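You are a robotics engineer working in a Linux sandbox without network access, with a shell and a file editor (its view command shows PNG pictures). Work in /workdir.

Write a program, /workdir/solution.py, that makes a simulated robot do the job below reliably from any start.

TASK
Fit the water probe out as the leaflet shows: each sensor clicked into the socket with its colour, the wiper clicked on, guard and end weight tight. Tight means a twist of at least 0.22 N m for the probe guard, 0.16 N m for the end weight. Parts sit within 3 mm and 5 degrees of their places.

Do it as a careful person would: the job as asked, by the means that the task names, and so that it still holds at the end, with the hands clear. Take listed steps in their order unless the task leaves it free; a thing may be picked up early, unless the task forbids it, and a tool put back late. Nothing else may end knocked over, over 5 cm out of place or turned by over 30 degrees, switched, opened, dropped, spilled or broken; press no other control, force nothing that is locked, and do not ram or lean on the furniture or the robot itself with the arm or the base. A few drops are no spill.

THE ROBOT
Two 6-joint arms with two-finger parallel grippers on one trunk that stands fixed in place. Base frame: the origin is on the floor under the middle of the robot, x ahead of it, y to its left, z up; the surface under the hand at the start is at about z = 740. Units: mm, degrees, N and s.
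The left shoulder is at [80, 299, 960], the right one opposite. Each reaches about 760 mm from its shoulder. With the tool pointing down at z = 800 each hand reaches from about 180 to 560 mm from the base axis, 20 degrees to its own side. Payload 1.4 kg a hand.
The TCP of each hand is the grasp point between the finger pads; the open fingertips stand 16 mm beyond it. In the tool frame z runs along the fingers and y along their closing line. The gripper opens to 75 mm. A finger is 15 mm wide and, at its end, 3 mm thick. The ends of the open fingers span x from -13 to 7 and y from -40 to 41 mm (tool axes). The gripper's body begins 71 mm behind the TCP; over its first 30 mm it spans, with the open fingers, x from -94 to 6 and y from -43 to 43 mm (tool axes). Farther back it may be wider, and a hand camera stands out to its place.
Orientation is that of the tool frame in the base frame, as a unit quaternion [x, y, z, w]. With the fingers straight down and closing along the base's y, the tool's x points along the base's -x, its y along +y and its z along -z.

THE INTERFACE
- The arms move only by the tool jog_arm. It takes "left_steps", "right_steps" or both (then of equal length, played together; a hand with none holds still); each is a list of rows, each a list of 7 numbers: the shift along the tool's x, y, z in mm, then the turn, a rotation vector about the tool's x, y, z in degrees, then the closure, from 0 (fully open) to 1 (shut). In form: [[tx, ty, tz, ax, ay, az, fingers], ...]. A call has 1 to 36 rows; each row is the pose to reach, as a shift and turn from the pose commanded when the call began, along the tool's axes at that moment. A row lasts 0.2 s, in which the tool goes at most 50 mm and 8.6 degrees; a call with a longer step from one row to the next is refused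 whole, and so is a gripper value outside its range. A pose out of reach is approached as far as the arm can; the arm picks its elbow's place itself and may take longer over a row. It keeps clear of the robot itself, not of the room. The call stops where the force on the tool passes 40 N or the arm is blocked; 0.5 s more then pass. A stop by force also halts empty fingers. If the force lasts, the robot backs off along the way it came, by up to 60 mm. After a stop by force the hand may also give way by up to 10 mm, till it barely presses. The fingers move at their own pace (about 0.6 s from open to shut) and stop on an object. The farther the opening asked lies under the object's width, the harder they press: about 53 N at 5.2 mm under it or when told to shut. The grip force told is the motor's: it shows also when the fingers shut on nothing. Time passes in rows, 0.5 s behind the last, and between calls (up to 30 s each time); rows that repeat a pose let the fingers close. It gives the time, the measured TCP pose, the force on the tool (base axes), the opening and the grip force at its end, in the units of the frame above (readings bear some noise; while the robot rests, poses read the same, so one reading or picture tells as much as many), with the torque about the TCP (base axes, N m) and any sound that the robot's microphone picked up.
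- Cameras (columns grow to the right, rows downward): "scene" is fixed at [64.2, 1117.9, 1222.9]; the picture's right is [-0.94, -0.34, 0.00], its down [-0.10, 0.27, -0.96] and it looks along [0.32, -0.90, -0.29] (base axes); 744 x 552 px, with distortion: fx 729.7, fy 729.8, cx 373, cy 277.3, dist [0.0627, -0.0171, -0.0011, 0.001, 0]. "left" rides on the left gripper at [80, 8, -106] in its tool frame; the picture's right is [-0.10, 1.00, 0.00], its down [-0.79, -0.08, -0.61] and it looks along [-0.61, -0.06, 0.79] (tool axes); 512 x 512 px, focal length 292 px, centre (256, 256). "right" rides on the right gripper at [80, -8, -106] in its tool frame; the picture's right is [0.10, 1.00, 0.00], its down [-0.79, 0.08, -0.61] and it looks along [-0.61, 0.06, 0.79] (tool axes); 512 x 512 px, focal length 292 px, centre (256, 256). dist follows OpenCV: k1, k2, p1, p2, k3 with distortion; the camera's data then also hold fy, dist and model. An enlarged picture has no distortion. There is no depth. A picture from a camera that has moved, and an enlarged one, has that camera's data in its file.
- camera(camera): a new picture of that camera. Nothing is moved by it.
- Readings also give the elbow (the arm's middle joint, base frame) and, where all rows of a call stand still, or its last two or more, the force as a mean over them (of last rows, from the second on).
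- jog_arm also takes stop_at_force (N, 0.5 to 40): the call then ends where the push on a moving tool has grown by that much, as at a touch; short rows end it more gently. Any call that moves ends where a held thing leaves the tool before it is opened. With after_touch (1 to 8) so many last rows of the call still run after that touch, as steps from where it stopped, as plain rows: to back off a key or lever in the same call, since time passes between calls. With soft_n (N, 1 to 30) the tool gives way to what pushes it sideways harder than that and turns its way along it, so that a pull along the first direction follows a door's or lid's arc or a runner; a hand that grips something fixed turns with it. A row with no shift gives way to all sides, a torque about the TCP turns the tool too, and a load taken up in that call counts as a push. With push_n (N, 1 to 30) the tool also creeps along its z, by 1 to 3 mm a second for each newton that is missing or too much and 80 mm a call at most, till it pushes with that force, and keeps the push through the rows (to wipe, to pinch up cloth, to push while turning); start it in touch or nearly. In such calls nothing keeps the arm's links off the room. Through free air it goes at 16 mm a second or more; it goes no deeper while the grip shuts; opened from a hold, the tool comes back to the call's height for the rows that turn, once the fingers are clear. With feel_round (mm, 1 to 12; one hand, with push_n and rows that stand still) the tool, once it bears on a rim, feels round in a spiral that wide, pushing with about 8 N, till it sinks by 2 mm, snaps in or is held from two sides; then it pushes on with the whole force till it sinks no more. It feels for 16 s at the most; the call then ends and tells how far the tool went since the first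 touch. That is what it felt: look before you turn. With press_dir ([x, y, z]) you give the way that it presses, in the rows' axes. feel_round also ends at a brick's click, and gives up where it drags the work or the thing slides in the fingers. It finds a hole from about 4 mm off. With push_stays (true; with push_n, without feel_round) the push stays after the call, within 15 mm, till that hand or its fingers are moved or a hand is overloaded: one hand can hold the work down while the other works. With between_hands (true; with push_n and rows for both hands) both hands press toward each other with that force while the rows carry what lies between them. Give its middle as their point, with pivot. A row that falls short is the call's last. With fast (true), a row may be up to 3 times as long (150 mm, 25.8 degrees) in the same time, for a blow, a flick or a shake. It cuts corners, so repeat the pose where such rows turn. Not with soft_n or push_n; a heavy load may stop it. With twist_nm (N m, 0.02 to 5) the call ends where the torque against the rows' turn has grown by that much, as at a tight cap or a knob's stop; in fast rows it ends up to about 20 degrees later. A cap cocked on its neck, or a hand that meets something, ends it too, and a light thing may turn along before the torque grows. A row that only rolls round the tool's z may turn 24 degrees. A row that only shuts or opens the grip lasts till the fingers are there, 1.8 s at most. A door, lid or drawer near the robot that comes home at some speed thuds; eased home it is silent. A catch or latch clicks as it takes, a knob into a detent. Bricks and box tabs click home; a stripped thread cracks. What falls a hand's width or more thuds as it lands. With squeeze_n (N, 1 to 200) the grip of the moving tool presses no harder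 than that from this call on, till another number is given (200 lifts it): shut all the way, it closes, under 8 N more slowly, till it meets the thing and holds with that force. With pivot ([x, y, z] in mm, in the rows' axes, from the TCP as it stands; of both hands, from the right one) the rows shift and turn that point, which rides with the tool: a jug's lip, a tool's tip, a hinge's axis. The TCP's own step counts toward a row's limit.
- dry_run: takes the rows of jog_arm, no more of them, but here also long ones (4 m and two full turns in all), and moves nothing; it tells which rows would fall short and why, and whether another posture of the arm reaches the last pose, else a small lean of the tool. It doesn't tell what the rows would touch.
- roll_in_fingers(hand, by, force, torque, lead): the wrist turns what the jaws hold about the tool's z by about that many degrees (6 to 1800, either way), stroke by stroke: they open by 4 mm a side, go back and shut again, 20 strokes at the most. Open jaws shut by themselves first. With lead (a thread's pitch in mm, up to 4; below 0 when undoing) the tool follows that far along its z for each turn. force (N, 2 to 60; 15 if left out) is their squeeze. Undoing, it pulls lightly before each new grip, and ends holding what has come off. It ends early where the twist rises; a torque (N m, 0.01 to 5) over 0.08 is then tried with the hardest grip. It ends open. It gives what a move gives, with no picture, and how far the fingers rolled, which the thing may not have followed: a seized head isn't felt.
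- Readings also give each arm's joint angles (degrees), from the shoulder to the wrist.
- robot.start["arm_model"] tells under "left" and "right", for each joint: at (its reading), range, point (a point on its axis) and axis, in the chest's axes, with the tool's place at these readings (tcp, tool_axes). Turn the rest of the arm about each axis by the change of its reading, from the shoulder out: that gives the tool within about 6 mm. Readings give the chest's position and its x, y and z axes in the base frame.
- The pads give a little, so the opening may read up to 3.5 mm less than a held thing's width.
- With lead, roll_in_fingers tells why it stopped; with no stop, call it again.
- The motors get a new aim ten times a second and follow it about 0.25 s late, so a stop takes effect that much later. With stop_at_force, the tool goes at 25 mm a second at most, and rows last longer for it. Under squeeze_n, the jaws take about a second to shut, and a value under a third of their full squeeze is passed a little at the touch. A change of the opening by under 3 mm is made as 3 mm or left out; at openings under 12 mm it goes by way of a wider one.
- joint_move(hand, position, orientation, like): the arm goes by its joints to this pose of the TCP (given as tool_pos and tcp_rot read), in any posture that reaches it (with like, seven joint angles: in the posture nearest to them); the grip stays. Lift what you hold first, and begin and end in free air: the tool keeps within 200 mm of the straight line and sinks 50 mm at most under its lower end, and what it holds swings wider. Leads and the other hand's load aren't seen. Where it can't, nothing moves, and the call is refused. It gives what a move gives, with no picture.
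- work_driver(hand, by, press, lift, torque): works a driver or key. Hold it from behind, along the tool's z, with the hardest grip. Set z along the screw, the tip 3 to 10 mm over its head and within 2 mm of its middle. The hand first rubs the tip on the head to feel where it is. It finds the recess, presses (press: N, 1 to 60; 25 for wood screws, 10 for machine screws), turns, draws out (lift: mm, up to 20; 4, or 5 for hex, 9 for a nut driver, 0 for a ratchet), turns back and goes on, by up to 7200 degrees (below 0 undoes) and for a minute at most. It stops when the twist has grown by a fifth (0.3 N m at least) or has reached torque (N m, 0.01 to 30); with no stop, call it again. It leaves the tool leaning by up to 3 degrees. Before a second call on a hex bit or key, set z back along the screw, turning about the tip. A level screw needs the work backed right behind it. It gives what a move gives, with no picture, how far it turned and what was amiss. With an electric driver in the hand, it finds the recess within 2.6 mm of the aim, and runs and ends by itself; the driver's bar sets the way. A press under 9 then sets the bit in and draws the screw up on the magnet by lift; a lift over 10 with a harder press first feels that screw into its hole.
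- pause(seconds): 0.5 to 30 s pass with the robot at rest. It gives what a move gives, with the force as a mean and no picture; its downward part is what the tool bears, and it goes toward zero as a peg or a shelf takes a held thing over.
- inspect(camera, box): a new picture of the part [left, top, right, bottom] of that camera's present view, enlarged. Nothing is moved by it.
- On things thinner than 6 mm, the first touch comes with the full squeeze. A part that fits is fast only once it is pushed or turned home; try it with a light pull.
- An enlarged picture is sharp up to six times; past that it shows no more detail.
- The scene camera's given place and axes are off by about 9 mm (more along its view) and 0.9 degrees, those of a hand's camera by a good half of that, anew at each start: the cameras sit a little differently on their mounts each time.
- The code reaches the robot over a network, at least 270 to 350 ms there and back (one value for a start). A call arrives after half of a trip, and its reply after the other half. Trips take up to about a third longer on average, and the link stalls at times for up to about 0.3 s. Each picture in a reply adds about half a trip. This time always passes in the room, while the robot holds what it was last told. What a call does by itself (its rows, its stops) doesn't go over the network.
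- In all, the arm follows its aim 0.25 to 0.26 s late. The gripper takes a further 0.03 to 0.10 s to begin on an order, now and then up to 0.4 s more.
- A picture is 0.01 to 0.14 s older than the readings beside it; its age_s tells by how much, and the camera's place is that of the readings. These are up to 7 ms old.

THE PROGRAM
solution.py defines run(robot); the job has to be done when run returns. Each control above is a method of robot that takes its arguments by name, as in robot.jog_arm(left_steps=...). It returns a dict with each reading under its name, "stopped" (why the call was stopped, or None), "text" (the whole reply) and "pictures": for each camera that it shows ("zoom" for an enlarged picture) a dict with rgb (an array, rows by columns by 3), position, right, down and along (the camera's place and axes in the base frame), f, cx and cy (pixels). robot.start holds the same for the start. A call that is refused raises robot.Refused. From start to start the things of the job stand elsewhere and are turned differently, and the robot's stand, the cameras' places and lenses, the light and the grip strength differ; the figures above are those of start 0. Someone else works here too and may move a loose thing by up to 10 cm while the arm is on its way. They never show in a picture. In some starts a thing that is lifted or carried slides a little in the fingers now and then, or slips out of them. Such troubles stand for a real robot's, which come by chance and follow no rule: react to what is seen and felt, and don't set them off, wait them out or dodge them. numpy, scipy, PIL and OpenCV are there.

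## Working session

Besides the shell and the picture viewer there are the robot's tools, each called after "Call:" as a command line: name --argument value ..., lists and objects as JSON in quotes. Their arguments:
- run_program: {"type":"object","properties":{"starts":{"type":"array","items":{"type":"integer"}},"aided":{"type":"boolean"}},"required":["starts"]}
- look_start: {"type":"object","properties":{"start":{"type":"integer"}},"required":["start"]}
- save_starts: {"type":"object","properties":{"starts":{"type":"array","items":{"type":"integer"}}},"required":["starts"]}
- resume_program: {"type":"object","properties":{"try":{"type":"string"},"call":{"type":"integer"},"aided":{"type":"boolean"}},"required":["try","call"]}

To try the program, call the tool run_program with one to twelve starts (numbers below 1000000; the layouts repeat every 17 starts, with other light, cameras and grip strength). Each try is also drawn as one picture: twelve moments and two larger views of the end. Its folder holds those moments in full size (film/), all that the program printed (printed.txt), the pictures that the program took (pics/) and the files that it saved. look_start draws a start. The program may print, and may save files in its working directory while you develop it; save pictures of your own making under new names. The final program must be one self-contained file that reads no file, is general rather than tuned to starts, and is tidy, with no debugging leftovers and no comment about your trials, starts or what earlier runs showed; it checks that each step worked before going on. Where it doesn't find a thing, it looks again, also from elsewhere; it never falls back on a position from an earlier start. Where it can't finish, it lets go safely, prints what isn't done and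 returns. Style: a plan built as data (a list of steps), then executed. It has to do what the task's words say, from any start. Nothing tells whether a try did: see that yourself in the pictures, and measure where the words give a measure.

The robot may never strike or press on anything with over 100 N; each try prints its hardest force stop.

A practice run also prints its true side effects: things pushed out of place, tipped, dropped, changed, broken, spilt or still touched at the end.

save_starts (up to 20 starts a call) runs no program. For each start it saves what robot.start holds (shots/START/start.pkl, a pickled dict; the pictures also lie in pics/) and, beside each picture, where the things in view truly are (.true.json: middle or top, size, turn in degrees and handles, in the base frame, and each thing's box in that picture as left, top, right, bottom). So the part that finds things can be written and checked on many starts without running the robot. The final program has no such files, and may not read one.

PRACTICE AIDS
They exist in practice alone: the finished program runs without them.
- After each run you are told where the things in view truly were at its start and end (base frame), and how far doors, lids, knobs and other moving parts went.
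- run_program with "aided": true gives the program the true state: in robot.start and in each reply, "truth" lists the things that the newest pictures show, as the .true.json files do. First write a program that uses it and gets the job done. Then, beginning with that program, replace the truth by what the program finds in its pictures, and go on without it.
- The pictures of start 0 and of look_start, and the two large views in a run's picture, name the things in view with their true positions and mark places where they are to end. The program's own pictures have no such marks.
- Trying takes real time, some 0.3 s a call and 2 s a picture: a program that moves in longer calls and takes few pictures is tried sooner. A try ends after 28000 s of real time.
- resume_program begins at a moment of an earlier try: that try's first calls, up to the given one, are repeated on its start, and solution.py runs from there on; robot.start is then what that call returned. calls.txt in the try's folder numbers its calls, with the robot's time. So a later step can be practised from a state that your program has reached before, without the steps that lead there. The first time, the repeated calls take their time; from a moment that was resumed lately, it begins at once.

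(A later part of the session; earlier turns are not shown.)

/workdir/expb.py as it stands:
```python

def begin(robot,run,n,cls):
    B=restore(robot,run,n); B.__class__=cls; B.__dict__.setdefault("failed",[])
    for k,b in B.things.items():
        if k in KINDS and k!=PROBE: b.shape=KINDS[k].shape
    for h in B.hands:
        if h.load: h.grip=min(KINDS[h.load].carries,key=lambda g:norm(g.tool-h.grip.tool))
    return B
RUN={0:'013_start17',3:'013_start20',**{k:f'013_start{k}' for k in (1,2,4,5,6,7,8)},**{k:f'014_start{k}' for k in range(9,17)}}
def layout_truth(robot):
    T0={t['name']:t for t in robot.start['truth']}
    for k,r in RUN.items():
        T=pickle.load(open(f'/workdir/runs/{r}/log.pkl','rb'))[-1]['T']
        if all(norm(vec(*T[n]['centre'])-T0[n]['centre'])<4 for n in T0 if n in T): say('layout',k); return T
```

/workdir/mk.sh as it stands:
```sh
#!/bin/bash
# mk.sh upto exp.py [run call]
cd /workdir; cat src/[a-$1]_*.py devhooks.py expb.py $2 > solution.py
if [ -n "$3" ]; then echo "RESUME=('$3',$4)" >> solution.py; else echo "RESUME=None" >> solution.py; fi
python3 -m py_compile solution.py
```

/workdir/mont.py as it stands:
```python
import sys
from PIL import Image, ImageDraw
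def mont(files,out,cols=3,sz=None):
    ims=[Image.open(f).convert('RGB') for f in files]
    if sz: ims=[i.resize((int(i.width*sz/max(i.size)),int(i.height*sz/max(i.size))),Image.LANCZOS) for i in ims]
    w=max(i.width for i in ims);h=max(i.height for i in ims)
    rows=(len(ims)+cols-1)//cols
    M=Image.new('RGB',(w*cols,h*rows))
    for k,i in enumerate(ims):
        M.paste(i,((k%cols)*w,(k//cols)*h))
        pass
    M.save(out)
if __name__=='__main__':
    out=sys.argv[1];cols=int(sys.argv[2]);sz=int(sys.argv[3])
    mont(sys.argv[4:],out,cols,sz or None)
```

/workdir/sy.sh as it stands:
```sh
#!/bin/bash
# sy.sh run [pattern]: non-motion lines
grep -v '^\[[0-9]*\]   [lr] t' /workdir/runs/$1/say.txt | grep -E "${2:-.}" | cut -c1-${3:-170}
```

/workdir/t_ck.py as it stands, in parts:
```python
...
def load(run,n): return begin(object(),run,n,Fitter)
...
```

Call:
run_program --starts '[204,205,206,207,208,209,210,211,212,213,215,216]'

```text
start 204: the program ran to its end; ended at 1045 s after 619 calls; force stops 0; side effects: none; picture: runs/080_start204/film.png
truly, at the start (base frame, mm): bumper ring middle [564.0, 150.0, 745.0], turned 98.0 degrees; green oxygen sensor middle [425.0, 318.0, 783.0], turned -117.0 degrees; blue acidity sensor middle [409.0, 286.0, 783.0], turned -117.0 degrees; yellow turbidity sensor middle [392.0, 254.0, 783.0], turned -117.0 degrees; red conductivity sensor middle [376.0, 222.0, 783.0], turned -117.0 degrees; wiper shaft middle [360.0, 190.0, 795.0], turned -117.0 degrees; wiper brush middle [338.0, 148.0, 780.0], turned -117.0 degrees; probe guard middle [497.0, -343.0, 769.0], turned -101.0 degrees; end weight middle [432.0, -19.0, 750.0], turned 49.0 degrees; sensor holder middle [382.0, 234.0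, 765.0], turned -117.0 degrees; funnel lid middle [535.0, 505.0, 753.0], turned -90.0 degrees
truly, at the end (base frame, mm): bumper ring middle [510.0, 10.0, 830.0], turned 72.0 degrees; green oxygen sensor middle [522.0, -2.0, 877.0], turned -150.0 degrees; blue acidity sensor middle [498.0, 21.0, 877.0], turned -125.0 degrees; yellow turbidity sensor middle [522.0, 21.0, 877.0], turned -151.0 degrees; red conductivity sensor middle [498.0, -2.0, 877.0], turned -108.0 degrees; wiper shaft middle [510.0, 10.0, 889.0], turned -168.0 degrees; wiper brush middle [510.0, 3.0, 931.0], turned -92.0 degrees; probe guard middle [510.0, 10.0, 902.0], turned -148.0 degrees; end weight middle [510.0, 10.0, 971.0], turned 48.0 degrees; sensor holder middle [382.0, 234.0, 765.0], turned -117.0 degrees
The probe guard is tight at 0.75 N m.
The end weight is tight at 0.60 N m.
The probe is fitted out.

start 205: the program ran to its end; ended at 1132 s after 659 calls; force stops 0; side effects: none; picture: runs/080_start205/film.png
truly, at the start (base frame, mm): bumper ring middle [406.0, -75.0, 745.0], turned -94.0 degrees; green oxygen sensor middle [581.0, 258.0, 783.0], turned -111.0 degrees; blue acidity sensor middle [568.0, 225.0, 783.0], turned -111.0 degrees; yellow turbidity sensor middle [555.0, 191.0, 783.0], turned -111.0 degrees; red conductivity sensor middle [542.0, 158.0, 783.0], turned -111.0 degrees; wiper shaft middle [529.0, 124.0, 795.0], turned -111.0 degrees; wiper brush middle [512.0, 81.0, 780.0], turned -111.0 degrees; probe guard middle [328.0, -255.0, 769.0], turned 126.0 degrees; end weight middle [666.0, -392.0, 750.0], turned -179.0 degrees; silicone bung middle [470.0, 465.0, 753.0], turned -90.0 degrees; filter funnel middle [540.0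, 525.0, 779.0], turned -90.0 degrees; funnel lid middle [535.0, 405.0, 753.0], turned -90.0 degrees; suction flask middle [505.0, 647.0, 795.0], turned -90.0 degrees
truly, at the end (base frame, mm): bumper ring middle [510.0, -91.0, 830.0], turned -114.0 degrees; green oxygen sensor middle [522.0, -102.0, 877.0], turned -145.0 degrees; blue acidity sensor middle [498.0, -79.0, 877.0], turned -148.0 degrees; yellow turbidity sensor middle [522.0, -79.0, 877.0], turned -172.0 degrees; red conductivity sensor middle [498.0, -102.0, 877.0], turned -117.0 degrees; wiper shaft middle [510.0, -90.0, 889.0], turned -152.0 degrees; wiper brush middle [510.0, -97.0, 931.0], turned -89.0 degrees; probe guard middle [510.0, -90.0, 902.0], turned 169.0 degrees; end weight middle [510.0, -90.0, 971.0], turned -144.0 degrees; silicone bung middle [470.0, 465.0, 753.0], turned -90.0 degrees
The probe guard is tight at 0.53 N m.
The end weight is tight at 0.42 N m.
The probe is fitted out.

start 206: the program ran to its end; ended at 1062 s after 645 calls; force stops 0; side effects: none; picture: runs/080_start206/film.png
truly, at the start (base frame, mm): bumper ring middle [405.0, -367.0, 745.0], turned 98.0 degrees; green oxygen sensor middle [593.0, 307.0, 783.0], turned -117.0 degrees; blue acidity sensor middle [577.0, 274.0, 783.0], turned -117.0 degrees; yellow turbidity sensor middle [561.0, 242.0, 783.0], turned -117.0 degrees; red conductivity sensor middle [545.0, 210.0, 783.0], turned -117.0 degrees; wiper shaft middle [529.0, 178.0, 795.0], turned -117.0 degrees; wiper brush middle [508.0, 136.0, 780.0], turned -117.0 degrees; probe guard middle [535.0, -234.0, 769.0], turned -64.0 degrees; end weight middle [439.0, -75.0, 750.0], turned -114.0 degrees; silicone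 bung middle [520.0, 565.0, 753.0], turned -90.0 degrees; funnel lid middle [585.0, 505.0, 753.0], turned -90.0 degrees; filter funnel middle [590.0, 625.0, 779.0], turned -90.0 degrees
truly, at the end (base frame, mm): bumper ring middle [560.0, 10.0, 830.0], turned 159.0 degrees; green oxygen sensor middle [572.0, -2.0, 877.0], turned -146.0 degrees; blue acidity sensor middle [548.0, 21.0, 877.0], turned -154.0 degrees; yellow turbidity sensor middle [572.0, 21.0, 877.0], turned -178.0 degrees; red conductivity sensor middle [548.0, -2.0, 877.0], turned -123.0 degrees; wiper shaft middle [560.0, 10.0, 889.0], turned -133.0 degrees; wiper brush middle [560.0, 3.0, 931.0], turned -91.0 degrees; probe guard middle [560.0, 10.0, 902.0], turned -171.0 degrees; end weight middle [560.0, 10.0, 971.0], turned -99.0 degrees
The probe guard is tight at 0.70 N m.
The end weight is tight at 0.43 N m.
The probe is fitted out.

start 207: the program ran to its end; ended at 1026 s after 630 calls; force stops 0; side effects: none; picture: runs/080_start207/film.png
truly, at the start (base frame, mm): bumper ring middle [357.0, -27.0, 745.0], turned -64.0 degrees; green oxygen sensor middle [531.0, 250.0, 783.0], turned -112.0 degrees; blue acidity sensor middle [517.0, 217.0, 783.0], turned -112.0 degrees; yellow turbidity sensor middle [504.0, 184.0, 783.0], turned -112.0 degrees; red conductivity sensor middle [490.0, 150.0, 783.0], turned -112.0 degrees; wiper shaft middle [477.0, 117.0, 795.0], turned -112.0 degrees; wiper brush middle [460.0, 74.0, 780.0], turned -112.0 degrees; probe guard middle [627.0, -101.0, 769.0], turned 145.0 degrees; end weight middle [450.0, -197.0, 750.0], turned -59.0 degrees; silicone bung middle [470.0, 515.0, 753.0], turned -90.0 degrees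; filter funnel middle [540.0, 575.0, 779.0], turned -90.0 degrees; funnel lid middle [535.0, 455.0, 753.0], turned -90.0 degrees; suction flask middle [505.0, 697.0, 795.0], turned -90.0 degrees; sensor holder middle [496.0, 163.0, 765.0], turned -112.0 degrees
truly, at the end (base frame, mm): bumper ring middle [509.0, -41.0, 830.0], turned -74.0 degrees; green oxygen sensor middle [522.0, -52.0, 877.0], turned -146.0 degrees; blue acidity sensor middle [498.0, -29.0, 877.0], turned -148.0 degrees; yellow turbidity sensor middle [522.0, -29.0, 877.0], turned -169.0 degrees; red conductivity sensor middle [498.0, -52.0, 877.0], turned -113.0 degrees; wiper shaft middle [510.0, -40.0, 889.0], turned -161.0 degrees; wiper brush middle [510.0, -47.0, 931.0], turned -89.0 degrees; probe guard middle [510.0, -40.0, 902.0], turned -174.0 degrees; end weight middle [510.0, -40.0, 971.0], turned -48.0 degrees; silicone bung middle [470.0, 515.0, 753.0], turned -90.0 degrees
The probe guard is tight at 0.81 N m.
The end weight is tight at 0.43 N m.
The probe is fitted out.

start 208: the program ran to its end; ended at 2400 s after 1204 calls; force stops 0; side effects: none; picture: runs/080_start208/film.png
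truly, at the start (base frame, mm): bumper ring middle [523.0, -282.0, 745.0], turned 63.0 degrees; green oxygen sensor middle [500.0, 262.0, 783.0], turned -103.0 degrees; blue acidity sensor middle [492.0, 227.0, 783.0], turned -103.0 degrees; yellow turbidity sensor middle [484.0, 192.0, 783.0], turned -103.0 degrees; red conductivity sensor middle [476.0, 157.0, 783.0], turned -103.0 degrees; wiper shaft middle [468.0, 122.0, 795.0], turned -103.0 degrees; wiper brush middle [457.0, 76.0, 780.0], turned -103.0 degrees; probe guard middle [540.0, -150.0, 769.0], turned 82.0 degrees; end weight middle [657.0, -3.0, 750.0], turned 26.0 degrees; silicone bung middle [520.0, 615.0, 753.0], turned -90.0 degrees; sensor holder middle [479.0, 170.0, 765.0], turned -103.0 degrees; funnel lid middle [585.0, 555.0, 753.0], turned -90.0 degrees
truly, at the end (base frame, mm): bumper ring middle [560.0, 60.0, 830.0], turned 107.0 degrees; blue acidity sensor middle [548.0, 71.0, 877.0], turned -139.0 degrees; yellow turbidity sensor middle [572.0, 71.0, 877.0], turned -160.0 degrees; red conductivity sensor middle [548.0, 48.0, 877.0], turned -103.0 degrees; wiper shaft middle [560.0, 60.0, 889.0], turned -75.0 degrees; wiper brush middle [560.0, 53.0, 931.0], turned -90.0 degrees; probe guard middle [560.0, 60.0, 902.0], turned -136.0 degrees; end weight middle [657.0, -3.0, 750.0], turned 26.0 degrees
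The probe guard is tight at 0.70 N m.
Trying again: the end weight is not where it was.
Trying again: neither hand can take the end weight.
Trying again: neither hand can take the end weight.
Trying again: the end weight is not where it was.
Trying again: neither hand can take the end weight.
Stopped: the end weight is not where it was.
Not done: end weight.

start 209: the program ran to its end; ended at 1054 s after 636 calls; force stops 0; side effects: none; picture: runs/080_start209/film.png
truly, at the start (base frame, mm): bumper ring middle [458.0, -236.0, 745.0], turned -123.0 degrees; green oxygen sensor middle [442.0, 296.0, 783.0], turned -103.0 degrees; blue acidity sensor middle [433.0, 261.0, 783.0], turned -103.0 degrees; yellow turbidity sensor middle [425.0, 226.0, 783.0], turned -103.0 degrees; red conductivity sensor middle [417.0, 191.0, 783.0], turned -103.0 degrees; wiper shaft middle [408.0, 156.0, 795.0], turned -103.0 degrees; wiper brush middle [398.0, 110.0, 780.0], turned -103.0 degrees; probe guard middle [618.0, 14.0, 769.0], turned 42.0 degrees; end weight middle [491.0, -87.0, 750.0], turned -93.0 degrees; silicone bung middle [470.0, 665.0, 753.0], turned -90.0 degrees; sensor holder middle [420.0, 204.0, 765.0], turned -103.0 degrees; funnel lid middle [535.0, 605.0, 753.0], turned -90.0 degrees; filter funnel middle [540.0, 725.0, 779.0], turned -90.0 degrees
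truly, at the end (base frame, mm): bumper ring middle [510.0, 110.0, 830.0], turned -93.0 degrees; green oxygen sensor middle [522.0, 98.0, 877.0], turned -129.0 degrees; blue acidity sensor middle [498.0, 121.0, 877.0], turned -146.0 degrees; yellow turbidity sensor middle [522.0, 121.0, 877.0], turned -168.0 degrees; red conductivity sensor middle [498.0, 98.0, 877.0], turned -108.0 degrees; wiper shaft middle [510.0, 110.0, 889.0], turned -75.0 degrees; wiper brush middle [510.0, 103.0, 931.0], turned -89.0 degrees; probe guard middle [510.0, 110.0, 902.0], turned -100.0 degrees; end weight middle [510.0, 110.0, 971.0], turned -79.0 degrees
The probe guard is tight at 0.94 N m.
The end weight is tight at 0.55 N m.
The probe is fitted out.

start 210: the program ran to its end; ended at 1118 s after 652 calls; force stops 0; side effects: none; picture: runs/080_start210/film.png
truly, at the start (base frame, mm): bumper ring middle [664.0, 9.0, 745.0], turned 36.0 degrees; green oxygen sensor middle [432.0, 258.0, 783.0], turned -77.0 degrees; blue acidity sensor middle [440.0, 223.0, 783.0], turned -77.0 degrees; yellow turbidity sensor middle [448.0, 188.0, 783.0], turned -77.0 degrees; red conductivity sensor middle [456.0, 153.0, 783.0], turned -77.0 degrees; wiper shaft middle [464.0, 117.0, 795.0], turned -77.0 degrees; wiper brush middle [474.0, 72.0, 780.0], turned -77.0 degrees; probe guard middle [489.0, -191.0, 769.0], turned -167.0 degrees; end weight middle [525.0, -362.0, 750.0], turned -115.0 degrees; sensor holder middle [453.0, 166.0, 765.0], turned -77.0 degrees
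truly, at the end (base frame, mm): bumper ring middle [560.0, -40.0, 830.0], turned 17.0 degrees; green oxygen sensor middle [572.0, -52.0, 877.0], turned -108.0 degrees; blue acidity sensor middle [548.0, -29.0, 877.0], turned -114.0 degrees; yellow turbidity sensor middle [572.0, -29.0, 877.0], turned -133.0 degrees; red conductivity sensor middle [548.0, -52.0, 877.0], turned -77.0 degrees; wiper shaft middle [560.0, -40.0, 889.0], turned -124.0 degrees; wiper brush middle [560.0, -47.0, 931.0], turned -91.0 degrees; probe guard middle [560.0, -40.0, 902.0], turned -153.0 degrees; end weight middle [560.0, -40.0, 971.0], turned -75.0 degrees
The probe guard is tight at 0.74 N m.
The end weight is tight at 0.38 N m.
The probe is fitted out.

start 211: the program ran to its end; ended at 1064 s after 604 calls; force stops 0; side effects: none; picture: runs/080_start211/film.png
truly, at the start (base frame, mm): bumper ring middle [422.0, -287.0, 745.0], turned 90.0 degrees; green oxygen sensor middle [511.0, 294.0, 783.0], turned -108.0 degrees; blue acidity sensor middle [500.0, 260.0, 783.0], turned -108.0 degrees; yellow turbidity sensor middle [488.0, 225.0, 783.0], turned -108.0 degrees; red conductivity sensor middle [477.0, 191.0, 783.0], turned -108.0 degrees; wiper shaft middle [466.0, 157.0, 795.0], turned -108.0 degrees; wiper brush middle [451.0, 113.0, 780.0], turned -108.0 degrees; probe guard middle [592.0, -256.0, 769.0], turned 77.0 degrees; end weight middle [380.0, -189.0, 750.0], turned -82.0 degrees; silicone bung middle [470.0, 565.0, 753.0], turned -90.0 degrees; funnel lid middle [535.0, 505.0, 753.0], turned -90.0 degrees; filter funnel middle [540.0, 625.0, 779.0], turned -90.0 degrees; sensor holder middle [481.0, 205.0, 765.0], turned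 -108.0 degrees; suction flask middle [505.0, 747.0, 795.0], turned -90.0 degrees
truly, at the end (base frame, mm): bumper ring middle [510.0, 10.0, 830.0], turned 111.0 degrees; green oxygen sensor middle [522.0, -2.0, 877.0], turned -142.0 degrees; blue acidity sensor middle [498.0, 21.0, 877.0], turned -149.0 degrees; yellow turbidity sensor middle [522.0, 21.0, 877.0], turned -175.0 degrees; red conductivity sensor middle [498.0, -2.0, 877.0], turned -114.0 degrees; wiper shaft middle [510.0, 10.0, 889.0], turned -86.0 degrees; wiper brush middle [510.0, 3.0, 931.0], turned -89.0 degrees; probe guard middle [510.0, 10.0, 902.0], turned -134.0 degrees; end weight middle [510.0, 10.0, 971.0], turned -64.0 degrees; silicone bung middle [470.0, 565.0, 753.0], turned -90.0 degrees
Trying again: the bumper ring is not where it was.
The probe guard is tight at 0.58 N m.
The end weight is tight at 0.86 N m.
The probe is fitted out.

start 212: the program ran to its end; ended at 1075 s after 646 calls; force stops 0; side effects: none; picture: runs/080_start212/film.png
truly, at the start (base frame, mm): bumper ring middle [401.0, 19.0, 745.0], turned -25.0 degrees; green oxygen sensor middle [421.0, 316.0, 783.0], turned -94.0 degrees; blue acidity sensor middle [419.0, 280.0, 783.0], turned -94.0 degrees; yellow turbidity sensor middle [416.0, 244.0, 783.0], turned -94.0 degrees; red conductivity sensor middle [414.0, 208.0, 783.0], turned -94.0 degrees; wiper shaft middle [411.0, 172.0, 795.0], turned -94.0 degrees; wiper brush middle [408.0, 126.0, 780.0], turned -94.0 degrees; probe guard middle [360.0, -226.0, 769.0], turned 165.0 degrees; end weight middle [560.0, -245.0, 750.0], turned 71.0 degrees; silicone bung middle [470.0, 565.0, 753.0], turned -90.0 degrees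; funnel lid middle [535.0, 505.0, 753.0], turned -90.0 degrees; sensor holder middle [415.0, 222.0, 765.0], turned -94.0 degrees; filter funnel middle [540.0, 625.0, 779.0], turned -90.0 degrees; suction flask middle [505.0, 747.0, 795.0], turned -90.0 degrees
truly, at the end (base frame, mm): bumper ring middle [509.0, 10.0, 830.0], turned -32.0 degrees; green oxygen sensor middle [522.0, -2.0, 877.0], turned -136.0 degrees; blue acidity sensor middle [498.0, 21.0, 877.0], turned -98.0 degrees; yellow turbidity sensor middle [522.0, 21.0, 877.0], turned -151.0 degrees; red conductivity sensor middle [498.0, -2.0, 877.0], turned -98.0 degrees; wiper shaft middle [510.0, 10.0, 889.0], turned -75.0 degrees; wiper brush middle [510.0, 3.0, 931.0], turned -89.0 degrees; probe guard middle [510.0, 10.0, 902.0], turned -160.0 degrees; end weight middle [510.0, 10.0, 971.0], turned 101.0 degrees; silicone bung middle [470.0, 565.0, 753.0], turned -90.0 degrees; sensor holder middle [415.0, 222.0, 765.0], turned -94.0 degrees
The probe guard is tight at 0.61 N m.
The end weight is tight at 0.71 N m.
The probe is fitted out.

start 213: the program ran to its end; ended at 1317 s after 766 calls; force stops 0; side effects: none; picture: runs/080_start213/film.png
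truly, at the start (base frame, mm): bumper ring middle [387.0, -39.0, 745.0], turned 122.0 degrees; green oxygen sensor middle [452.0, 284.0, 783.0], turned -129.0 degrees; blue acidity sensor middle [429.0, 256.0, 783.0], turned -129.0 degrees; yellow turbidity sensor middle [407.0, 228.0, 783.0], turned -129.0 degrees; red conductivity sensor middle [384.0, 200.0, 783.0], turned -129.0 degrees; wiper shaft middle [361.0, 172.0, 795.0], turned -129.0 degrees; wiper brush middle [332.0, 136.0, 780.0], turned -129.0 degrees; probe guard middle [550.0, -159.0, 769.0], turned -170.0 degrees; end weight middle [622.0, 64.0, 750.0], turned 3.0 degrees; sensor holder middle [393.0, 211.0, 765.0], turned -129.0 degrees
truly, at the end (base frame, mm): bumper ring middle [510.0, 109.0, 830.0], turned 140.0 degrees; green oxygen sensor middle [522.0, 98.0, 877.0], turned -149.0 degrees; blue acidity sensor middle [498.0, 121.0, 877.0], turned -171.0 degrees; yellow turbidity sensor middle [522.0, 121.0, 877.0], turned 167.0 degrees; red conductivity sensor middle [498.0, 98.0, 877.0], turned -119.0 degrees; wiper shaft middle [510.0, 110.0, 889.0], turned -104.0 degrees; wiper brush middle [510.0, 103.0, 931.0], turned -88.0 degrees; probe guard middle [510.0, 110.0, 902.0], turned -101.0 degrees; end weight middle [510.0, 110.0, 971.0], turned -5.0 degrees; sensor holder middle [393.0, 211.0, 765.0], turned -129.0 degrees
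Trying again: the probe guard cannot be reached.
Trying again: the probe guard is not where it was.
The probe guard is tight at 0.53 N m.
The end weight is tight at 0.44 N m.
The probe is fitted out.

start 215: the program ran to its end; ended at 1110 s after 661 calls; force stops 0; side effects: none; picture: runs/080_start215/film.png
truly, at the start (base frame, mm): bumper ring middle [686.0, -13.0, 745.0], turned 112.0 degrees; green oxygen sensor middle [550.0, 300.0, 783.0], turned -123.0 degrees; blue acidity sensor middle [530.0, 270.0, 783.0], turned -123.0 degrees; yellow turbidity sensor middle [510.0, 240.0, 783.0], turned -123.0 degrees; red conductivity sensor middle [491.0, 210.0, 783.0], turned -123.0 degrees; wiper shaft middle [471.0, 180.0, 795.0], turned -123.0 degrees; wiper brush middle [445.0, 141.0, 780.0], turned -123.0 degrees; probe guard middle [526.0, -207.0, 769.0], turned 173.0 degrees; end weight middle [420.0, -316.0, 750.0], turned -10.0 degrees; silicone bung middle [520.0, 515.0, 753.0], turned -90.0 degrees; filter funnel middle [590.0, 575.0, 779.0], turned -90.0 degrees; funnel lid middle [585.0, 455.0, 753.0], turned -90.0 degrees; sensor holder middle [498.0, 222.0, 765.0], turned -123.0 degrees; suction flask middle [555.0, 697.0, 795.0], turned -90.0 degrees
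truly, at the end (base frame, mm): bumper ring middle [560.0, -40.0, 830.0], turned 100.0 degrees; green oxygen sensor middle [572.0, -52.0, 877.0], turned -153.0 degrees; blue acidity sensor middle [548.0, -29.0, 877.0], turned -163.0 degrees; yellow turbidity sensor middle [572.0, -29.0, 877.0], turned 171.0 degrees; red conductivity sensor middle [548.0, -52.0, 877.0], turned -124.0 degrees; wiper shaft middle [560.0, -40.0, 889.0], turned -167.0 degrees; wiper brush middle [560.0, -47.0, 931.0], turned -90.0 degrees; probe guard middle [560.0, -40.0, 902.0], turned -146.0 degrees; end weight middle [560.0, -40.0, 971.0], turned 25.0 degrees
The probe guard is tight at 0.61 N m.
The end weight is tight at 0.42 N m.
The probe is fitted out.

start 216: the program ran to its end; ended at 995 s after 565 calls; force stops 0; side effects: none; picture: runs/080_start216/film.png
truly, at the start (base frame, mm): bumper ring middle [451.0, -437.0, 745.0], turned -137.0 degrees; green oxygen sensor middle [459.0, 266.0, 783.0], turned -92.0 degrees; blue acidity sensor middle [458.0, 230.0, 783.0], turned -92.0 degrees; yellow turbidity sensor middle [457.0, 194.0, 783.0], turned -92.0 degrees; red conductivity sensor middle [455.0, 158.0, 783.0], turned -92.0 degrees; wiper shaft middle [454.0, 122.0, 795.0], turned -92.0 degrees; wiper brush middle [452.0, 75.0, 780.0], turned -92.0 degrees; probe guard middle [602.0, -227.0, 769.0], turned 50.0 degrees; end weight middle [447.0, -314.0, 750.0], turned -51.0 degrees; silicone bung middle [520.0, 515.0, 753.0], turned -90.0 degrees; funnel lid middle [585.0, 455.0, 753.0], turned -90.0 degrees; sensor holder middle [456.0, 172.0, 765.0], turned -92.0 degrees; filter funnel middle [590.0, 575.0, 779.0], turned -90.0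 degrees; suction flask middle [555.0, 697.0, 795.0], turned -90.0 degrees
truly, at the end (base frame, mm): bumper ring middle [559.0, -40.0, 830.0], turned -92.0 degrees; green oxygen sensor middle [572.0, -52.0, 877.0], turned -121.0 degrees; blue acidity sensor middle [548.0, -29.0, 877.0], turned -125.0 degrees; yellow turbidity sensor middle [572.0, -29.0, 877.0], turned -146.0 degrees; red conductivity sensor middle [548.0, -52.0, 877.0], turned -93.0 degrees; wiper shaft middle [560.0, -40.0, 889.0], turned -134.0 degrees; wiper brush middle [560.0, -47.0, 931.0], turned -89.0 degrees; probe guard middle [560.0, -40.0, 902.0], turned -93.0 degrees; end weight middle [560.0, -40.0, 971.0], turned -26.0 degrees
The probe guard is tight at 0.87 N m.
The end weight is tight at 0.71 N m.
The probe is fitted out.
```

```bash
cd /workdir && ./mk.sh l exp0.py
```

```text
(no output)
```

Call:
run_program --starts '[208,213]' --aided true

```text
start 208: the program ran to its end; ended at 1095 s after 678 calls; force stops 0; side effects: none; picture: runs/081_start208/film.png
truly, at the start (base frame, mm): bumper ring middle [523.0, -282.0, 745.0], turned 63.0 degrees; green oxygen sensor middle [500.0, 262.0, 783.0], turned -103.0 degrees; blue acidity sensor middle [492.0, 227.0, 783.0], turned -103.0 degrees; yellow turbidity sensor middle [484.0, 192.0, 783.0], turned -103.0 degrees; red conductivity sensor middle [476.0, 157.0, 783.0], turned -103.0 degrees; wiper shaft middle [468.0, 122.0, 795.0], turned -103.0 degrees; wiper brush middle [457.0, 76.0, 780.0], turned -103.0 degrees; probe guard middle [540.0, -150.0, 769.0], turned 82.0 degrees; end weight middle [657.0, -3.0, 750.0], turned 26.0 degrees; silicone bung middle [520.0, 615.0,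 753.0], turned -90.0 degrees; sensor holder middle [479.0, 170.0, 765.0], turned -103.0 degrees; funnel lid middle [585.0, 555.0, 753.0], turned -90.0 degrees
truly, at the end (base frame, mm): bumper ring middle [560.0, 60.0, 830.0], turned 89.0 degrees; green oxygen sensor middle [572.0, 48.0, 877.0], turned -123.0 degrees; blue acidity sensor middle [548.0, 71.0, 877.0], turned -138.0 degrees; yellow turbidity sensor middle [572.0, 71.0, 877.0], turned -162.0 degrees; red conductivity sensor middle [548.0, 48.0, 877.0], turned -101.0 degrees; wiper shaft middle [560.0, 60.0, 889.0], turned -75.0 degrees; wiper brush middle [560.0, 53.0, 931.0], turned -89.0 degrees; probe guard middle [560.0, 60.0, 902.0], turned -137.0 degrees; end weight middle [560.0, 60.0, 971.0], turned 23.0 degrees
Trying again: the bumper ring is not where it was.
The probe guard is tight at 0.94 N m.
The end weight is tight at 0.64 N m.
The probe is fitted out.

start 213: the program ran to its end; ended at 1060 s after 628 calls; force stops 0; side effects: none; picture: runs/081_start213/film.png
truly, at the start (base frame, mm): bumper ring middle [387.0, -39.0, 745.0], turned 122.0 degrees; green oxygen sensor middle [452.0, 284.0, 783.0], turned -129.0 degrees; blue acidity sensor middle [429.0, 256.0, 783.0], turned -129.0 degrees; yellow turbidity sensor middle [407.0, 228.0, 783.0], turned -129.0 degrees; red conductivity sensor middle [384.0, 200.0, 783.0], turned -129.0 degrees; wiper shaft middle [361.0, 172.0, 795.0], turned -129.0 degrees; wiper brush middle [332.0, 136.0, 780.0], turned -129.0 degrees; probe guard middle [550.0, -159.0, 769.0], turned -170.0 degrees; end weight middle [622.0, 64.0, 750.0], turned 3.0 degrees; sensor holder middle [393.0, 211.0, 765.0],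 turned -129.0 degrees
truly, at the end (base frame, mm): bumper ring middle [510.0, 110.0, 830.0], turned 139.0 degrees; green oxygen sensor middle [522.0, 98.0, 877.0], turned -151.0 degrees; blue acidity sensor middle [498.0, 121.0, 877.0], turned -172.0 degrees; yellow turbidity sensor middle [522.0, 121.0, 877.0], turned 167.0 degrees; red conductivity sensor middle [498.0, 98.0, 877.0], turned -119.0 degrees; wiper shaft middle [510.0, 110.0, 889.0], turned -104.0 degrees; wiper brush middle [510.0, 103.0, 931.0], turned -88.0 degrees; probe guard middle [510.0, 110.0, 902.0], turned -147.0 degrees; end weight middle [510.0, 110.0, 971.0], turned -11.0 degrees; sensor holder middle [393.0, 211.0, 765.0], turned -129.0 degrees
The probe guard is tight at 0.76 N m.
The end weight is tight at 0.54 N m.
The probe is fitted out.
```

```bash
cd /workdir && R=runs/080_start208; python3 - <<'E'
import glob,json,numpy as np
R='/workdir/runs/080_start208'
F=sorted(glob.glob(R+'/pics/*_zoom.json'),key=lambda f:int(f.split('/')[-1].split('_')[0]))
I=[l.split() for l in open(R+'/calls.txt') if 'inspect' in l]
print(len(F),len(I))
print(json.load(open(F[0])).keys())
for f,c in zip(F,I):
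    n=int(c[0])
    if n<560 or n>720: continue
    d=json.load(open(f)); p=np.array(d['position']); 
    H,W=d.get('height',512),d.get('width',512)
    ray=np.array(d['along'])+np.array(d['right'])*(W/2-d['cx'])/d['f']+np.array(d['down'])*(H/2-d['cy'])/d['f']
    hit=p+ray*(750-p[2])/ray[2]
    print(n,c[1],f.split('/')[-1][:4],p.round(),'f',round(d['f']),'->',hit[:2].round())
E
./sy.sh 081_start208 'weight' 170 | head -20
```

```text
746 746
dict_keys(['position', 'right', 'down', 'along', 'f', 'cx', 'cy', 'age_s'])
560 899.0 614_ [ 158. -308. 1136.] f 1760 -> [842.  75.]
561 901.4 615_ [ 158. -308. 1136.] f 1740 -> [814.  77.]
562 906.5 616_ [ 158. -308. 1136.] f 804 -> [1111.  277.]
563 907.0 618_ [ 158. -308. 1136.] f 719 -> [1189.  302.]
565 909.9 620_ [ 290. -201. 1119.] f 584 -> [ 814. -202.]
566 910.3 621_ [ 290. -201. 1119.] f 584 -> [547. 170.]
567 911.4 622_ [ 290. -201. 1119.] f 1760 -> [589. 542.]
568 912.0 623_ [ 290. -201. 1119.] f 1740 -> [598. 559.]
569 913.1 624_ [ 290. -201. 1119.] f 1740 -> [591. 544.]
570 913.7 625_ [ 290. -201. 1119.] f 1740 -> [664.  12.]
571 924.5 626_ [ 291. -201. 1119.] f 1740 -> [597. 555.]
572 926.9 627_ [ 291. -201. 1119.] f 1760 -> [437. 147.]
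575 936.3 630_ [ 294.  200. 1121.] f 584 -> [ 553. -170.]
576 936.8 631_ [ 294.  200. 1121.] f 584 -> [808. 209.]
577 938.0 632_ [ 294.  200. 1121.] f 1740 -> [580. 143.]
578 939.3 633_ [ 294.  200. 1121.] f 1740 -> [595. 104.]
579 950.5 634_ [ 294.  200. 1121.] f 1760 -> [587. 122.]
580 953.3 635_ [ 294.  200. 1121.] f 1760 -> [560. 105.]
582 959.1 638_ [ 133.  360. 1136.] f 584 -> [499. 366.]
583 959.6 639_ [ 133.  360. 1136.] f 584 -> [317. 735.]
584 960.5 640_ [ 133.  360. 1136.] f 1740 -> [589. 562.]
585 961.1 641_ [ 133.  360. 1136.] f 1740 -> [610. 566.]
586 962.1 642_ [ 133.  360. 1136.] f 1740 -> [590. 563.]
587 962.7 643_ [ 133.  360. 1136.] f 1740 -> [455. 277.]
588 969.0 644_ [ 133.  360. 1136.] f 1760 -> [607. 569.]
589 971.0 645_ [ 133.  360. 1136.] f 1740 -> [811. 314.]
591 975.4 647_ [ 303.  348. 1119.] f 584 -> [717. 194.]
592 975.8 648_ [ 303.  348. 1119.] f 584 -> [715. 645.]
593 976.6 649_ [ 303.  348. 1119.] f 1760 -> [599. 559.]
594 977.3 650_ [ 303.  348. 1119.] f 1760 -> [580. 138.]
595 978.2 651_ [ 303.  348. 1119.] f 1760 -> [599. 561.]
596 978.9 652_ [ 303.  348. 1119.] f 1760 -> [580. 138.]
597 985.5 653_ [ 303.  348. 1119.] f 1740 -> [611. 567.]
598 987.7 654_ [ 303.  348. 1119.] f 1740 -> [826. 310.]
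601 995.2 657_ [ 302. -351. 1119.] f 584 -> [ 730. -647.]
602 995.6 658_ [ 302. -351. 1119.] f 584 -> [ 725. -189.]
603 1001.0 659_ [ 302. -351. 1119.] f 1740 -> [783. -37.]
604 1003.0 660_ [ 302. -351. 1119.] f 1740 -> [790. -92.]
606 1007.3 662_ [ 139. -357. 1134.] f 584 -> [ 366. -712.]
607 1007.7 663_ [ 139. -357. 1134.] f 584 -> [ 511. -325.]
609 1016.1 666_ [ 186. -130. 1118.] f 584 -> [632. 130.]
610 1016.6 667_ [ 186. -130. 1118.] f 584 -> [218. 317.]
611 1017.7 668_ [ 186. -130. 1118.] f 1760 -> [600. 614.]
612 1018.4 669_ [ 186. -130. 1118.] f 1760 -> [685.  25.]
613 1019.6 670_ [ 186. -130. 1118.] f 1740 -> [606. 628.]
614 1020.3 671_ [ 186. -130. 1118.] f 1760 -> [668.  22.]
615 1030.0 672_ [ 186. -129. 1118.] f 1740 -> [197. 168.]
616 1032.3 673_ [ 186. -129. 1118.] f 1740 -> [210. 162.]
619 1042.5 676_ [ 185.  131. 1121.] f 584 -> [ 226. -312.]
620 1043.0 677_ [ 185.  131. 1121.] f 584 -> [ 634. -114.]
621 1044.0 678_ [ 185.  131. 1121.] f 1760 -> [544. -18.]
622 1044.6 679_ [ 185.  131. 1121.] f 1760 -> [ 187. -235.]
623 1045.7 680_ [ 185.  131. 1121.] f 1760 -> [534. -12.]
624 1046.4 681_ [ 185.  131. 1121.] f 1740 -> [684. -41.]
625 1055.2 682_ [ 187.  131. 1121.] f 1740 -> [ 254. -137.]
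626 1057.8 683_ [ 187.  131. 1121.] f 1740 -> [ 250. -281.]
628 1062.6 685_ [ 149.  249. 1132.] f 584 -> [277. -94.]
629 1063.1 686_ [ 149.  249. 1132.] f 584 -> [559. 201.]
631 1065.7 688_ [ 156.  308. 1136.] f 584 -> [459. 101.]
632 1066.2 689_ [ 156.  308. 1136.] f 584 -> [518. 507.]
635 1072.9 693_ [ 146. -247. 1137.] f 584 -> [ 567. -193.]
636 1073.3 694_ [ 146. -247. 1137.] f 584 -> [279. 107.]
638 1075.7 696_ [ 156. -308. 1135.] f 584 -> [ 531. -504.]
639 1076.2 697_ [ 156. -308. 1135.] f 584 -> [459. -97.]
641 1079.1 699_ [ 290. -201. 1120.] f 584 -> [ 816. -200.]
642 1079.6 700_ [ 290. -201. 1120.] f 584 -> [546. 174.]
645 1087.1 703_ [ 291.  201. 1120.] f 584 -> [ 547. -163.]
646 1087.5 704_ [ 291.  201. 1120.] f 584 -> [800. 211.]
648 1091.2 706_ [ 137.  357. 1135.] f 584 -> [504. 364.]
649 1091.6 707_ [ 137.  357. 1135.] f 584 -> [320. 731.]
651 1094.4 709_ [ 303.  351. 1119.] f 584 -> [717. 195.]
652 1094.9 710_ [ 303.  351. 1119.] f 584 -> [711. 643.]
655 1100.8 713_ [ 300. -350. 1120.] f 584 -> [ 732. -649.]
656 1101.3 714_ [ 300. -350. 1120.] f 584 -> [ 726. -189.]
658 1104.1 716_ [ 138. -356. 1134.] f 584 -> [ 366. -715.]
659 1104.6 717_ [ 138. -356. 1134.] f 584 -> [ 509. -327.]
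662 1110.1 720_ [ 144.  248. 1136.] f 584 -> [275. -94.]
663 1110.5 721_ [ 144.  248. 1136.] f 584 -> [556. 205.]
664 1113.2 722_ [ 144.  248. 1136.] f 752 -> [493. 175.]
665 1114.7 723_ [ 144.  248. 1136.] f 1740 -> [859.  -6.]
666 1115.4 724_ [ 144.  248. 1136.] f 1740 -> [1131.  176.]
667 1116.7 725_ [ 144.  248. 1136.] f 1740 -> [1113.  158.]
668 1117.4 726_ [ 144.  248. 1136.] f 1760 -> [866.   4.]
669 1130.6 727_ [ 144.  248. 1136.] f 1760 -> [949.  98.]
670 1133.2 729_ [ 144.  248. 1136.] f 1740 -> [978.  93.]
671 1139.5 730_ [ 144.  248. 1136.] f 578 -> [ 445. -400.]
672 1140.1 731_ [ 144.  248. 1136.] f 455 -> [595. 124.]
674 1142.7 733_ [ 159.  308. 1136.] f 584 -> [459.  99.]
675 1143.2 734_ [ 159.  308. 1136.] f 584 -> [520. 503.]
676 1144.4 735_ [ 159.  308. 1136.] f 1740 -> [605. 555.]
677 1145.1 736_ [ 159.  308. 1136.] f 1760 -> [803. 230.]
678 1146.4 737_ [ 159.  308. 1136.] f 1740 -> [607. 554.]
679 1147.0 738_ [ 159.  308. 1136.] f 1740 -> [792. 276.]
680 1158.7 739_ [ 159.  308. 1136.] f 1760 -> [623. 563.]
681 1160.9 740_ [ 159.  308. 1136.] f 1760 -> [851. 232.]
682 1166.3 741_ [ 159.  308. 1136.] f 468 -> [690. 175.]
683 1166.9 742_ [ 159.  308. 1136.] f 452 -> [659. 234.]
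686 1173.4 745_ [ 146. -250. 1134.] f 584 -> [ 560. -194.]
687 1173.9 746_ [ 146. -250. 1134.] f 584 -> [272. 101.]
688 1175.1 747_ [ 146. -250. 1134.] f 1740 -> [683.  26.]
689 1175.7 748_ [ 146. -250. 1134.] f 1740 -> [867.  97.]
690 1176.9 749_ [ 146. -250. 1134.] f 1740 -> [666.  17.]
691 1177.5 750_ [ 146. -250. 1134.] f 1760 -> [875.  99.]
692 1189.8 751_ [ 146. -250. 1134.] f 1740 -> [226.  -3.]
693 1191.8 752_ [ 146. -250. 1134.] f 1760 -> [234. 379.]
694 1197.4 754_ [ 146. -250. 1134.] f 556 -> [429. 376.]
695 1198.0 755_ [ 146. -250. 1134.] f 642 -> [668. 325.]
697 1200.4 757_ [ 153. -309. 1133.] f 584 -> [ 527. -501.]
698 1200.9 758_ [ 153. -309. 1133.] f 584 -> [456. -96.]
699 1201.9 759_ [ 153. -309. 1133.] f 1740 -> [657.   1.]
700 1202.5 760_ [ 153. -309. 1133.] f 1740 -> [782. 184.]
701 1203.6 761_ [ 153. -309. 1133.] f 1740 -> [642.  -8.]
702 1204.2 762_ [ 153. -309. 1133.] f 1740 -> [795. -81.]
703 1214.7 763_ [ 153. -309. 1133.] f 1760 -> [856. 106.]
704 1216.9 764_ [ 154. -309. 1133.] f 1760 -> [848.  86.]
705 1222.2 765_ [ 154. -309. 1133.] f 726 -> [1200.  308.]
707 1225.1 767_ [ 293. -200. 1121.] f 584 -> [ 820. -200.]
708 1225.5 768_ [ 293. -200. 1121.] f 584 -> [552. 176.]
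709 1226.7 769_ [ 293. -200. 1121.] f 1760 -> [589. 539.]
710 1227.3 770_ [ 293. -200. 1121.] f 1760 -> [599. 560.]
711 1228.6 771_ [ 293. -200. 1121.] f 1760 -> [592. 544.]
712 1229.3 772_ [ 293. -200. 1121.] f 1740 -> [664.  11.]
713 1240.5 773_ [ 294. -200. 1121.] f 1740 -> [604. 567.]
714 1242.7 774_ [ 294. -200. 1121.] f 1760 -> [440. 167.]
717 1251.8 777_ [ 291.  200. 1120.] f 584 -> [ 546. -160.]
718 1252.2 778_ [ 291.  200. 1120.] f 584 -> [802. 213.]
719 1253.3 779_ [ 291.  200. 1120.] f 1740 -> [597. 107.]
720 1254.5 780_ [ 291.  200. 1120.] f 1760 -> [597. 105.]
[40] confirm end weight 0.31 [755. 277. 752.] 2 ('T', 657, -3, 740, 26, 0)
[41] confirm end weight 0.35 [ 533. -102.  749.] -2 ('T', 657, -3, 740, 26, 0)
[46] confirm end weight 0.49 [569. 553. 751.] 1 ('T', 657, -3, 740, 26, 0)
[47] confirm end weight 0.3 [521. -89. 754.] 3 ('T', 657, -3, 740, 26, 0)
[52] confirm end weight 0.29 [639. -12. 751.] 1 ('T', 657, -3, 740, 26, 0)
[53] confirm end weight 0.17 [ 543. -249.  754.] 4 ('T', 657, -3, 740, 26, 0)
[57] confirm end weight 0.34 [627. -22. 757.] 7 ('T', 657, -3, 740, 26, 0)
[58] confirm end weight 0.42 [ 503. -292.  750.] 0 ('T', 657, -3, 740, 26, 0)
[62] confirm end weight 0.39 [564. 511. 754.] 4 ('T', 657, -3, 740, 26, 0)
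[63] confirm end weight 0.43 [575. 538. 743.] -8 ('T', 657, -3, 740, 26, 0)
[68] confirm end weight 0.23 [532. -98. 756.] 6 ('T', 657, -3, 740, 26, 0)
[69] confirm end weight 0.23 [572. 110. 747.] -4 ('T', 657, -3, 740, 26, 0)
[73] confirm end weight 0.43 [552. 548. 757.] 7 ('T', 657, -3, 740, 26, 0)
[74] confirm end weight 0.57 [569. 555. 745.] -5 ('T', 657, -3, 740, 26, 0)
[78] confirm end weight 0.5 [575. 555. 749.] -1 ('T', 657, -3, 740, 26, 0)
[79] confirm end weight 0.18 [566. 130. 745.] -5 ('T', 657, -3, 740, 26, 0)
[84] confirm end weight 0.29 [ 544. -197.  743.] -7 ('T', 657, -3, 740, 26, 0)
[88] confirm end weight 0.42 [ 500. -294.  748.] -2 ('T', 657, -3, 740, 26, 0)
[89] confirm end weight 0.36 [ 479. -294.  759.] 8 ('T', 657, -3, 740, 26, 0)
[93] confirm end weight 0.47 [571. 542. 748.] -2 ('T', 657, -3, 740, 26, 0)
```

```bash
cd /workdir && ./sy.sh 081_start208 'weight' 170 | sed -n 21,60p; D=runs/080_start208/pics; python3 mont.py tmp/m.png 4 330 $D/625_zoom.png $D/669_zoom.png $D/671_zoom.png $D/681_zoom.png $D/747_zoom.png $D/759_zoom.png $D/761_zoom.png $D/772_zoom.png $D/620_zoom.png $D/621_zoom.png $D/630_zoom.png $D/622_zoom.png; sed -n '/def weight_shape/,/^def /p' src/c_parts.py
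```

```text
[94] confirm end weight 0.43 [575. 549. 744.] -6 ('T', 657, -3, 740, 26, 0)
[99] confirm end weight 0.84 [649.  -8. 752.] 2 ('T', 657, -3, 740, 26, 0)
[118] confirm end weight 0.43 [1049.  197.  750.] -1 ('T', 657, -3, 740, 26, 0)
[119] confirm end weight 0.27 [768. 238. 748.] -3 ('T', 657, -3, 740, 26, 0)
[124] confirm end weight 0.49 [572. 553. 749.] -1 ('T', 657, -3, 740, 26, 0)
[125] confirm end weight 0.29 [528. -99. 745.] -5 ('T', 657, -3, 740, 26, 0)
[130] confirm end weight 0.38 [ 438. -268.  752.] 1 ('T', 657, -3, 740, 26, 0)
[131] confirm end weight 0.3 [639. -13. 751.] 1 ('T', 657, -3, 740, 26, 0)
[135] confirm end weight 0.42 [ 436. -272.  751.] 0 ('T', 657, -3, 740, 26, 0)
[136] confirm end weight 0.33 [627. -20. 756.] 6 ('T', 657, -3, 740, 26, 0)
[140] confirm end weight 0.36 [563. 514. 754.] 4 ('T', 657, -3, 740, 26, 0)
[141] confirm end weight 0.43 [574. 540. 743.] -7 ('T', 657, -3, 740, 26, 0)
[146] confirm end weight 0.18 [ 441. -243.  755.] 4 ('T', 657, -3, 740, 26, 0)
[147] confirm end weight 0.19 [532. -93. 757.] 7 ('T', 657, -3, 740, 26, 0)
[151] confirm end weight 0.46 [552. 549. 758.] 7 ('T', 657, -3, 740, 26, 0)
[152] confirm end weight 0.57 [573. 557. 741.] -9 ('T', 657, -3, 740, 26, 0)
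[156] confirm end weight 0.47 [575. 554. 749.] -1 ('T', 657, -3, 740, 26, 0)
[157] confirm end weight 0.18 [565. 130. 745.] -5 ('T', 657, -3, 740, 26, 0)
[162] confirm end weight 0.29 [ 542. -197.  746.] -5 ('T', 657, -3, 740, 26, 0)
[166] confirm end weight 0.21 [ 512. -203.  750.] -1 ('T', 657, -3, 740, 26, 0)
[167] confirm end weight 0.15 [ 490. -254.  745.] -6 ('T', 657, -3, 740, 26, 0)
[171] confirm end weight 0.45 [571. 538. 751.] 0 ('T', 657, -3, 740, 26, 0)
[172] confirm end weight 0.45 [576. 547. 746.] -5 ('T', 657, -3, 740, 26, 0)
[177] confirm end weight 0.89 [652.  -6. 753.] 2 ('T', 657, -3, 740, 26, 0)
[572] CHECKPOINT 572 end weight
[572] STEP end weight 113 872.1
[572] choice end weight right 1 30 False
[574] look end weight 0.65 [648.46  -3.7  739.65] [-6.39  3.23 -0.35] [-0.41  0.36  0.  ] ('T', 657, -3, 740, 26, 0)
[576] look end weight 0.86 [649.44  -4.73 739.51] [ 0.98 -1.03 -0.15] [ 0.31 -0.36  0.02] ('T', 657, -3, 740, 26, 0)
[583] load end weight 0.98 [-0.77 -0.25 -0.1 ] [ 0.08 -0.07 -0.13] 202
[585] probe end weight 0.8 [ 1.58 -1.39  1.55] [ 0.1  -0.16 -0.  ]
[585] load end weight 0.9 [-0.32  0.02  0.48] [-0.02 -0.21  0.02] 202
[587] probe end weight 0.8 [ 1.87 -0.74  2.3 ] [ 0.47 -0.29 -0.  ]
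[587] load end weight 0.89 [ 0.62  0.12 -0.81] [-0.09  0.16  0.03] 202
[590] probe end weight 0.78 [ 1.55 -1.22  2.02] [ 0.34 -0.23  0.  ]
[590] load end weight 0.93 [ 0.32 -0.16 -0.44] [ 0.21  0.04 -0.26] 165
[598] gauge end weight 0.87 [-0.53 -0.07  5.91] [ 0.03 -0.33  0.01] ('T', 560, 60, 966, -12, 0)
[605] gauge end weight 0.88 [-0.27 -0.01  5.26] [ 0.2  -0.1  -0.02] ('T', 560, 60, 965, -122, 0)
[613] gauge end weight 0.91 [-0.2  -0.03  4.74] [-0.06 -0.28 -0.03] ('T', 560, 60, 965, 128, 0)
[620] gauge end weight 0.88 [-0.22 -0.04  4.12] [-0.04 -0.17 -0.  ] ('T', 560, 60, 964, 18, 0)
def weight_shape():
    shape = Shape().flank(27.85, 9, 17).circle(27.85, 8.25, inner=(-1, 1)).circle(27.85, 18.3, facing=-1)
    shape.circle(25.9, 20.9).flank(20.45, 1.5, 7).circle(19.1, 0, inner=(-1, 1))
    shape.blank = [radius * heading(azimuth) + z * UP
                   for radius in (4, 9, 14) for azimuth in range(0, 360, 30) for z in (-0.1, 21)]
    return shape.solid(Tube(27.82, 8.25, 18.3)).solid(Tube(25.87, 18.3, 20.9)).solid(Tube(19.07, 0, 8.25))


@functools.cache
def finger_shape(gap):
```

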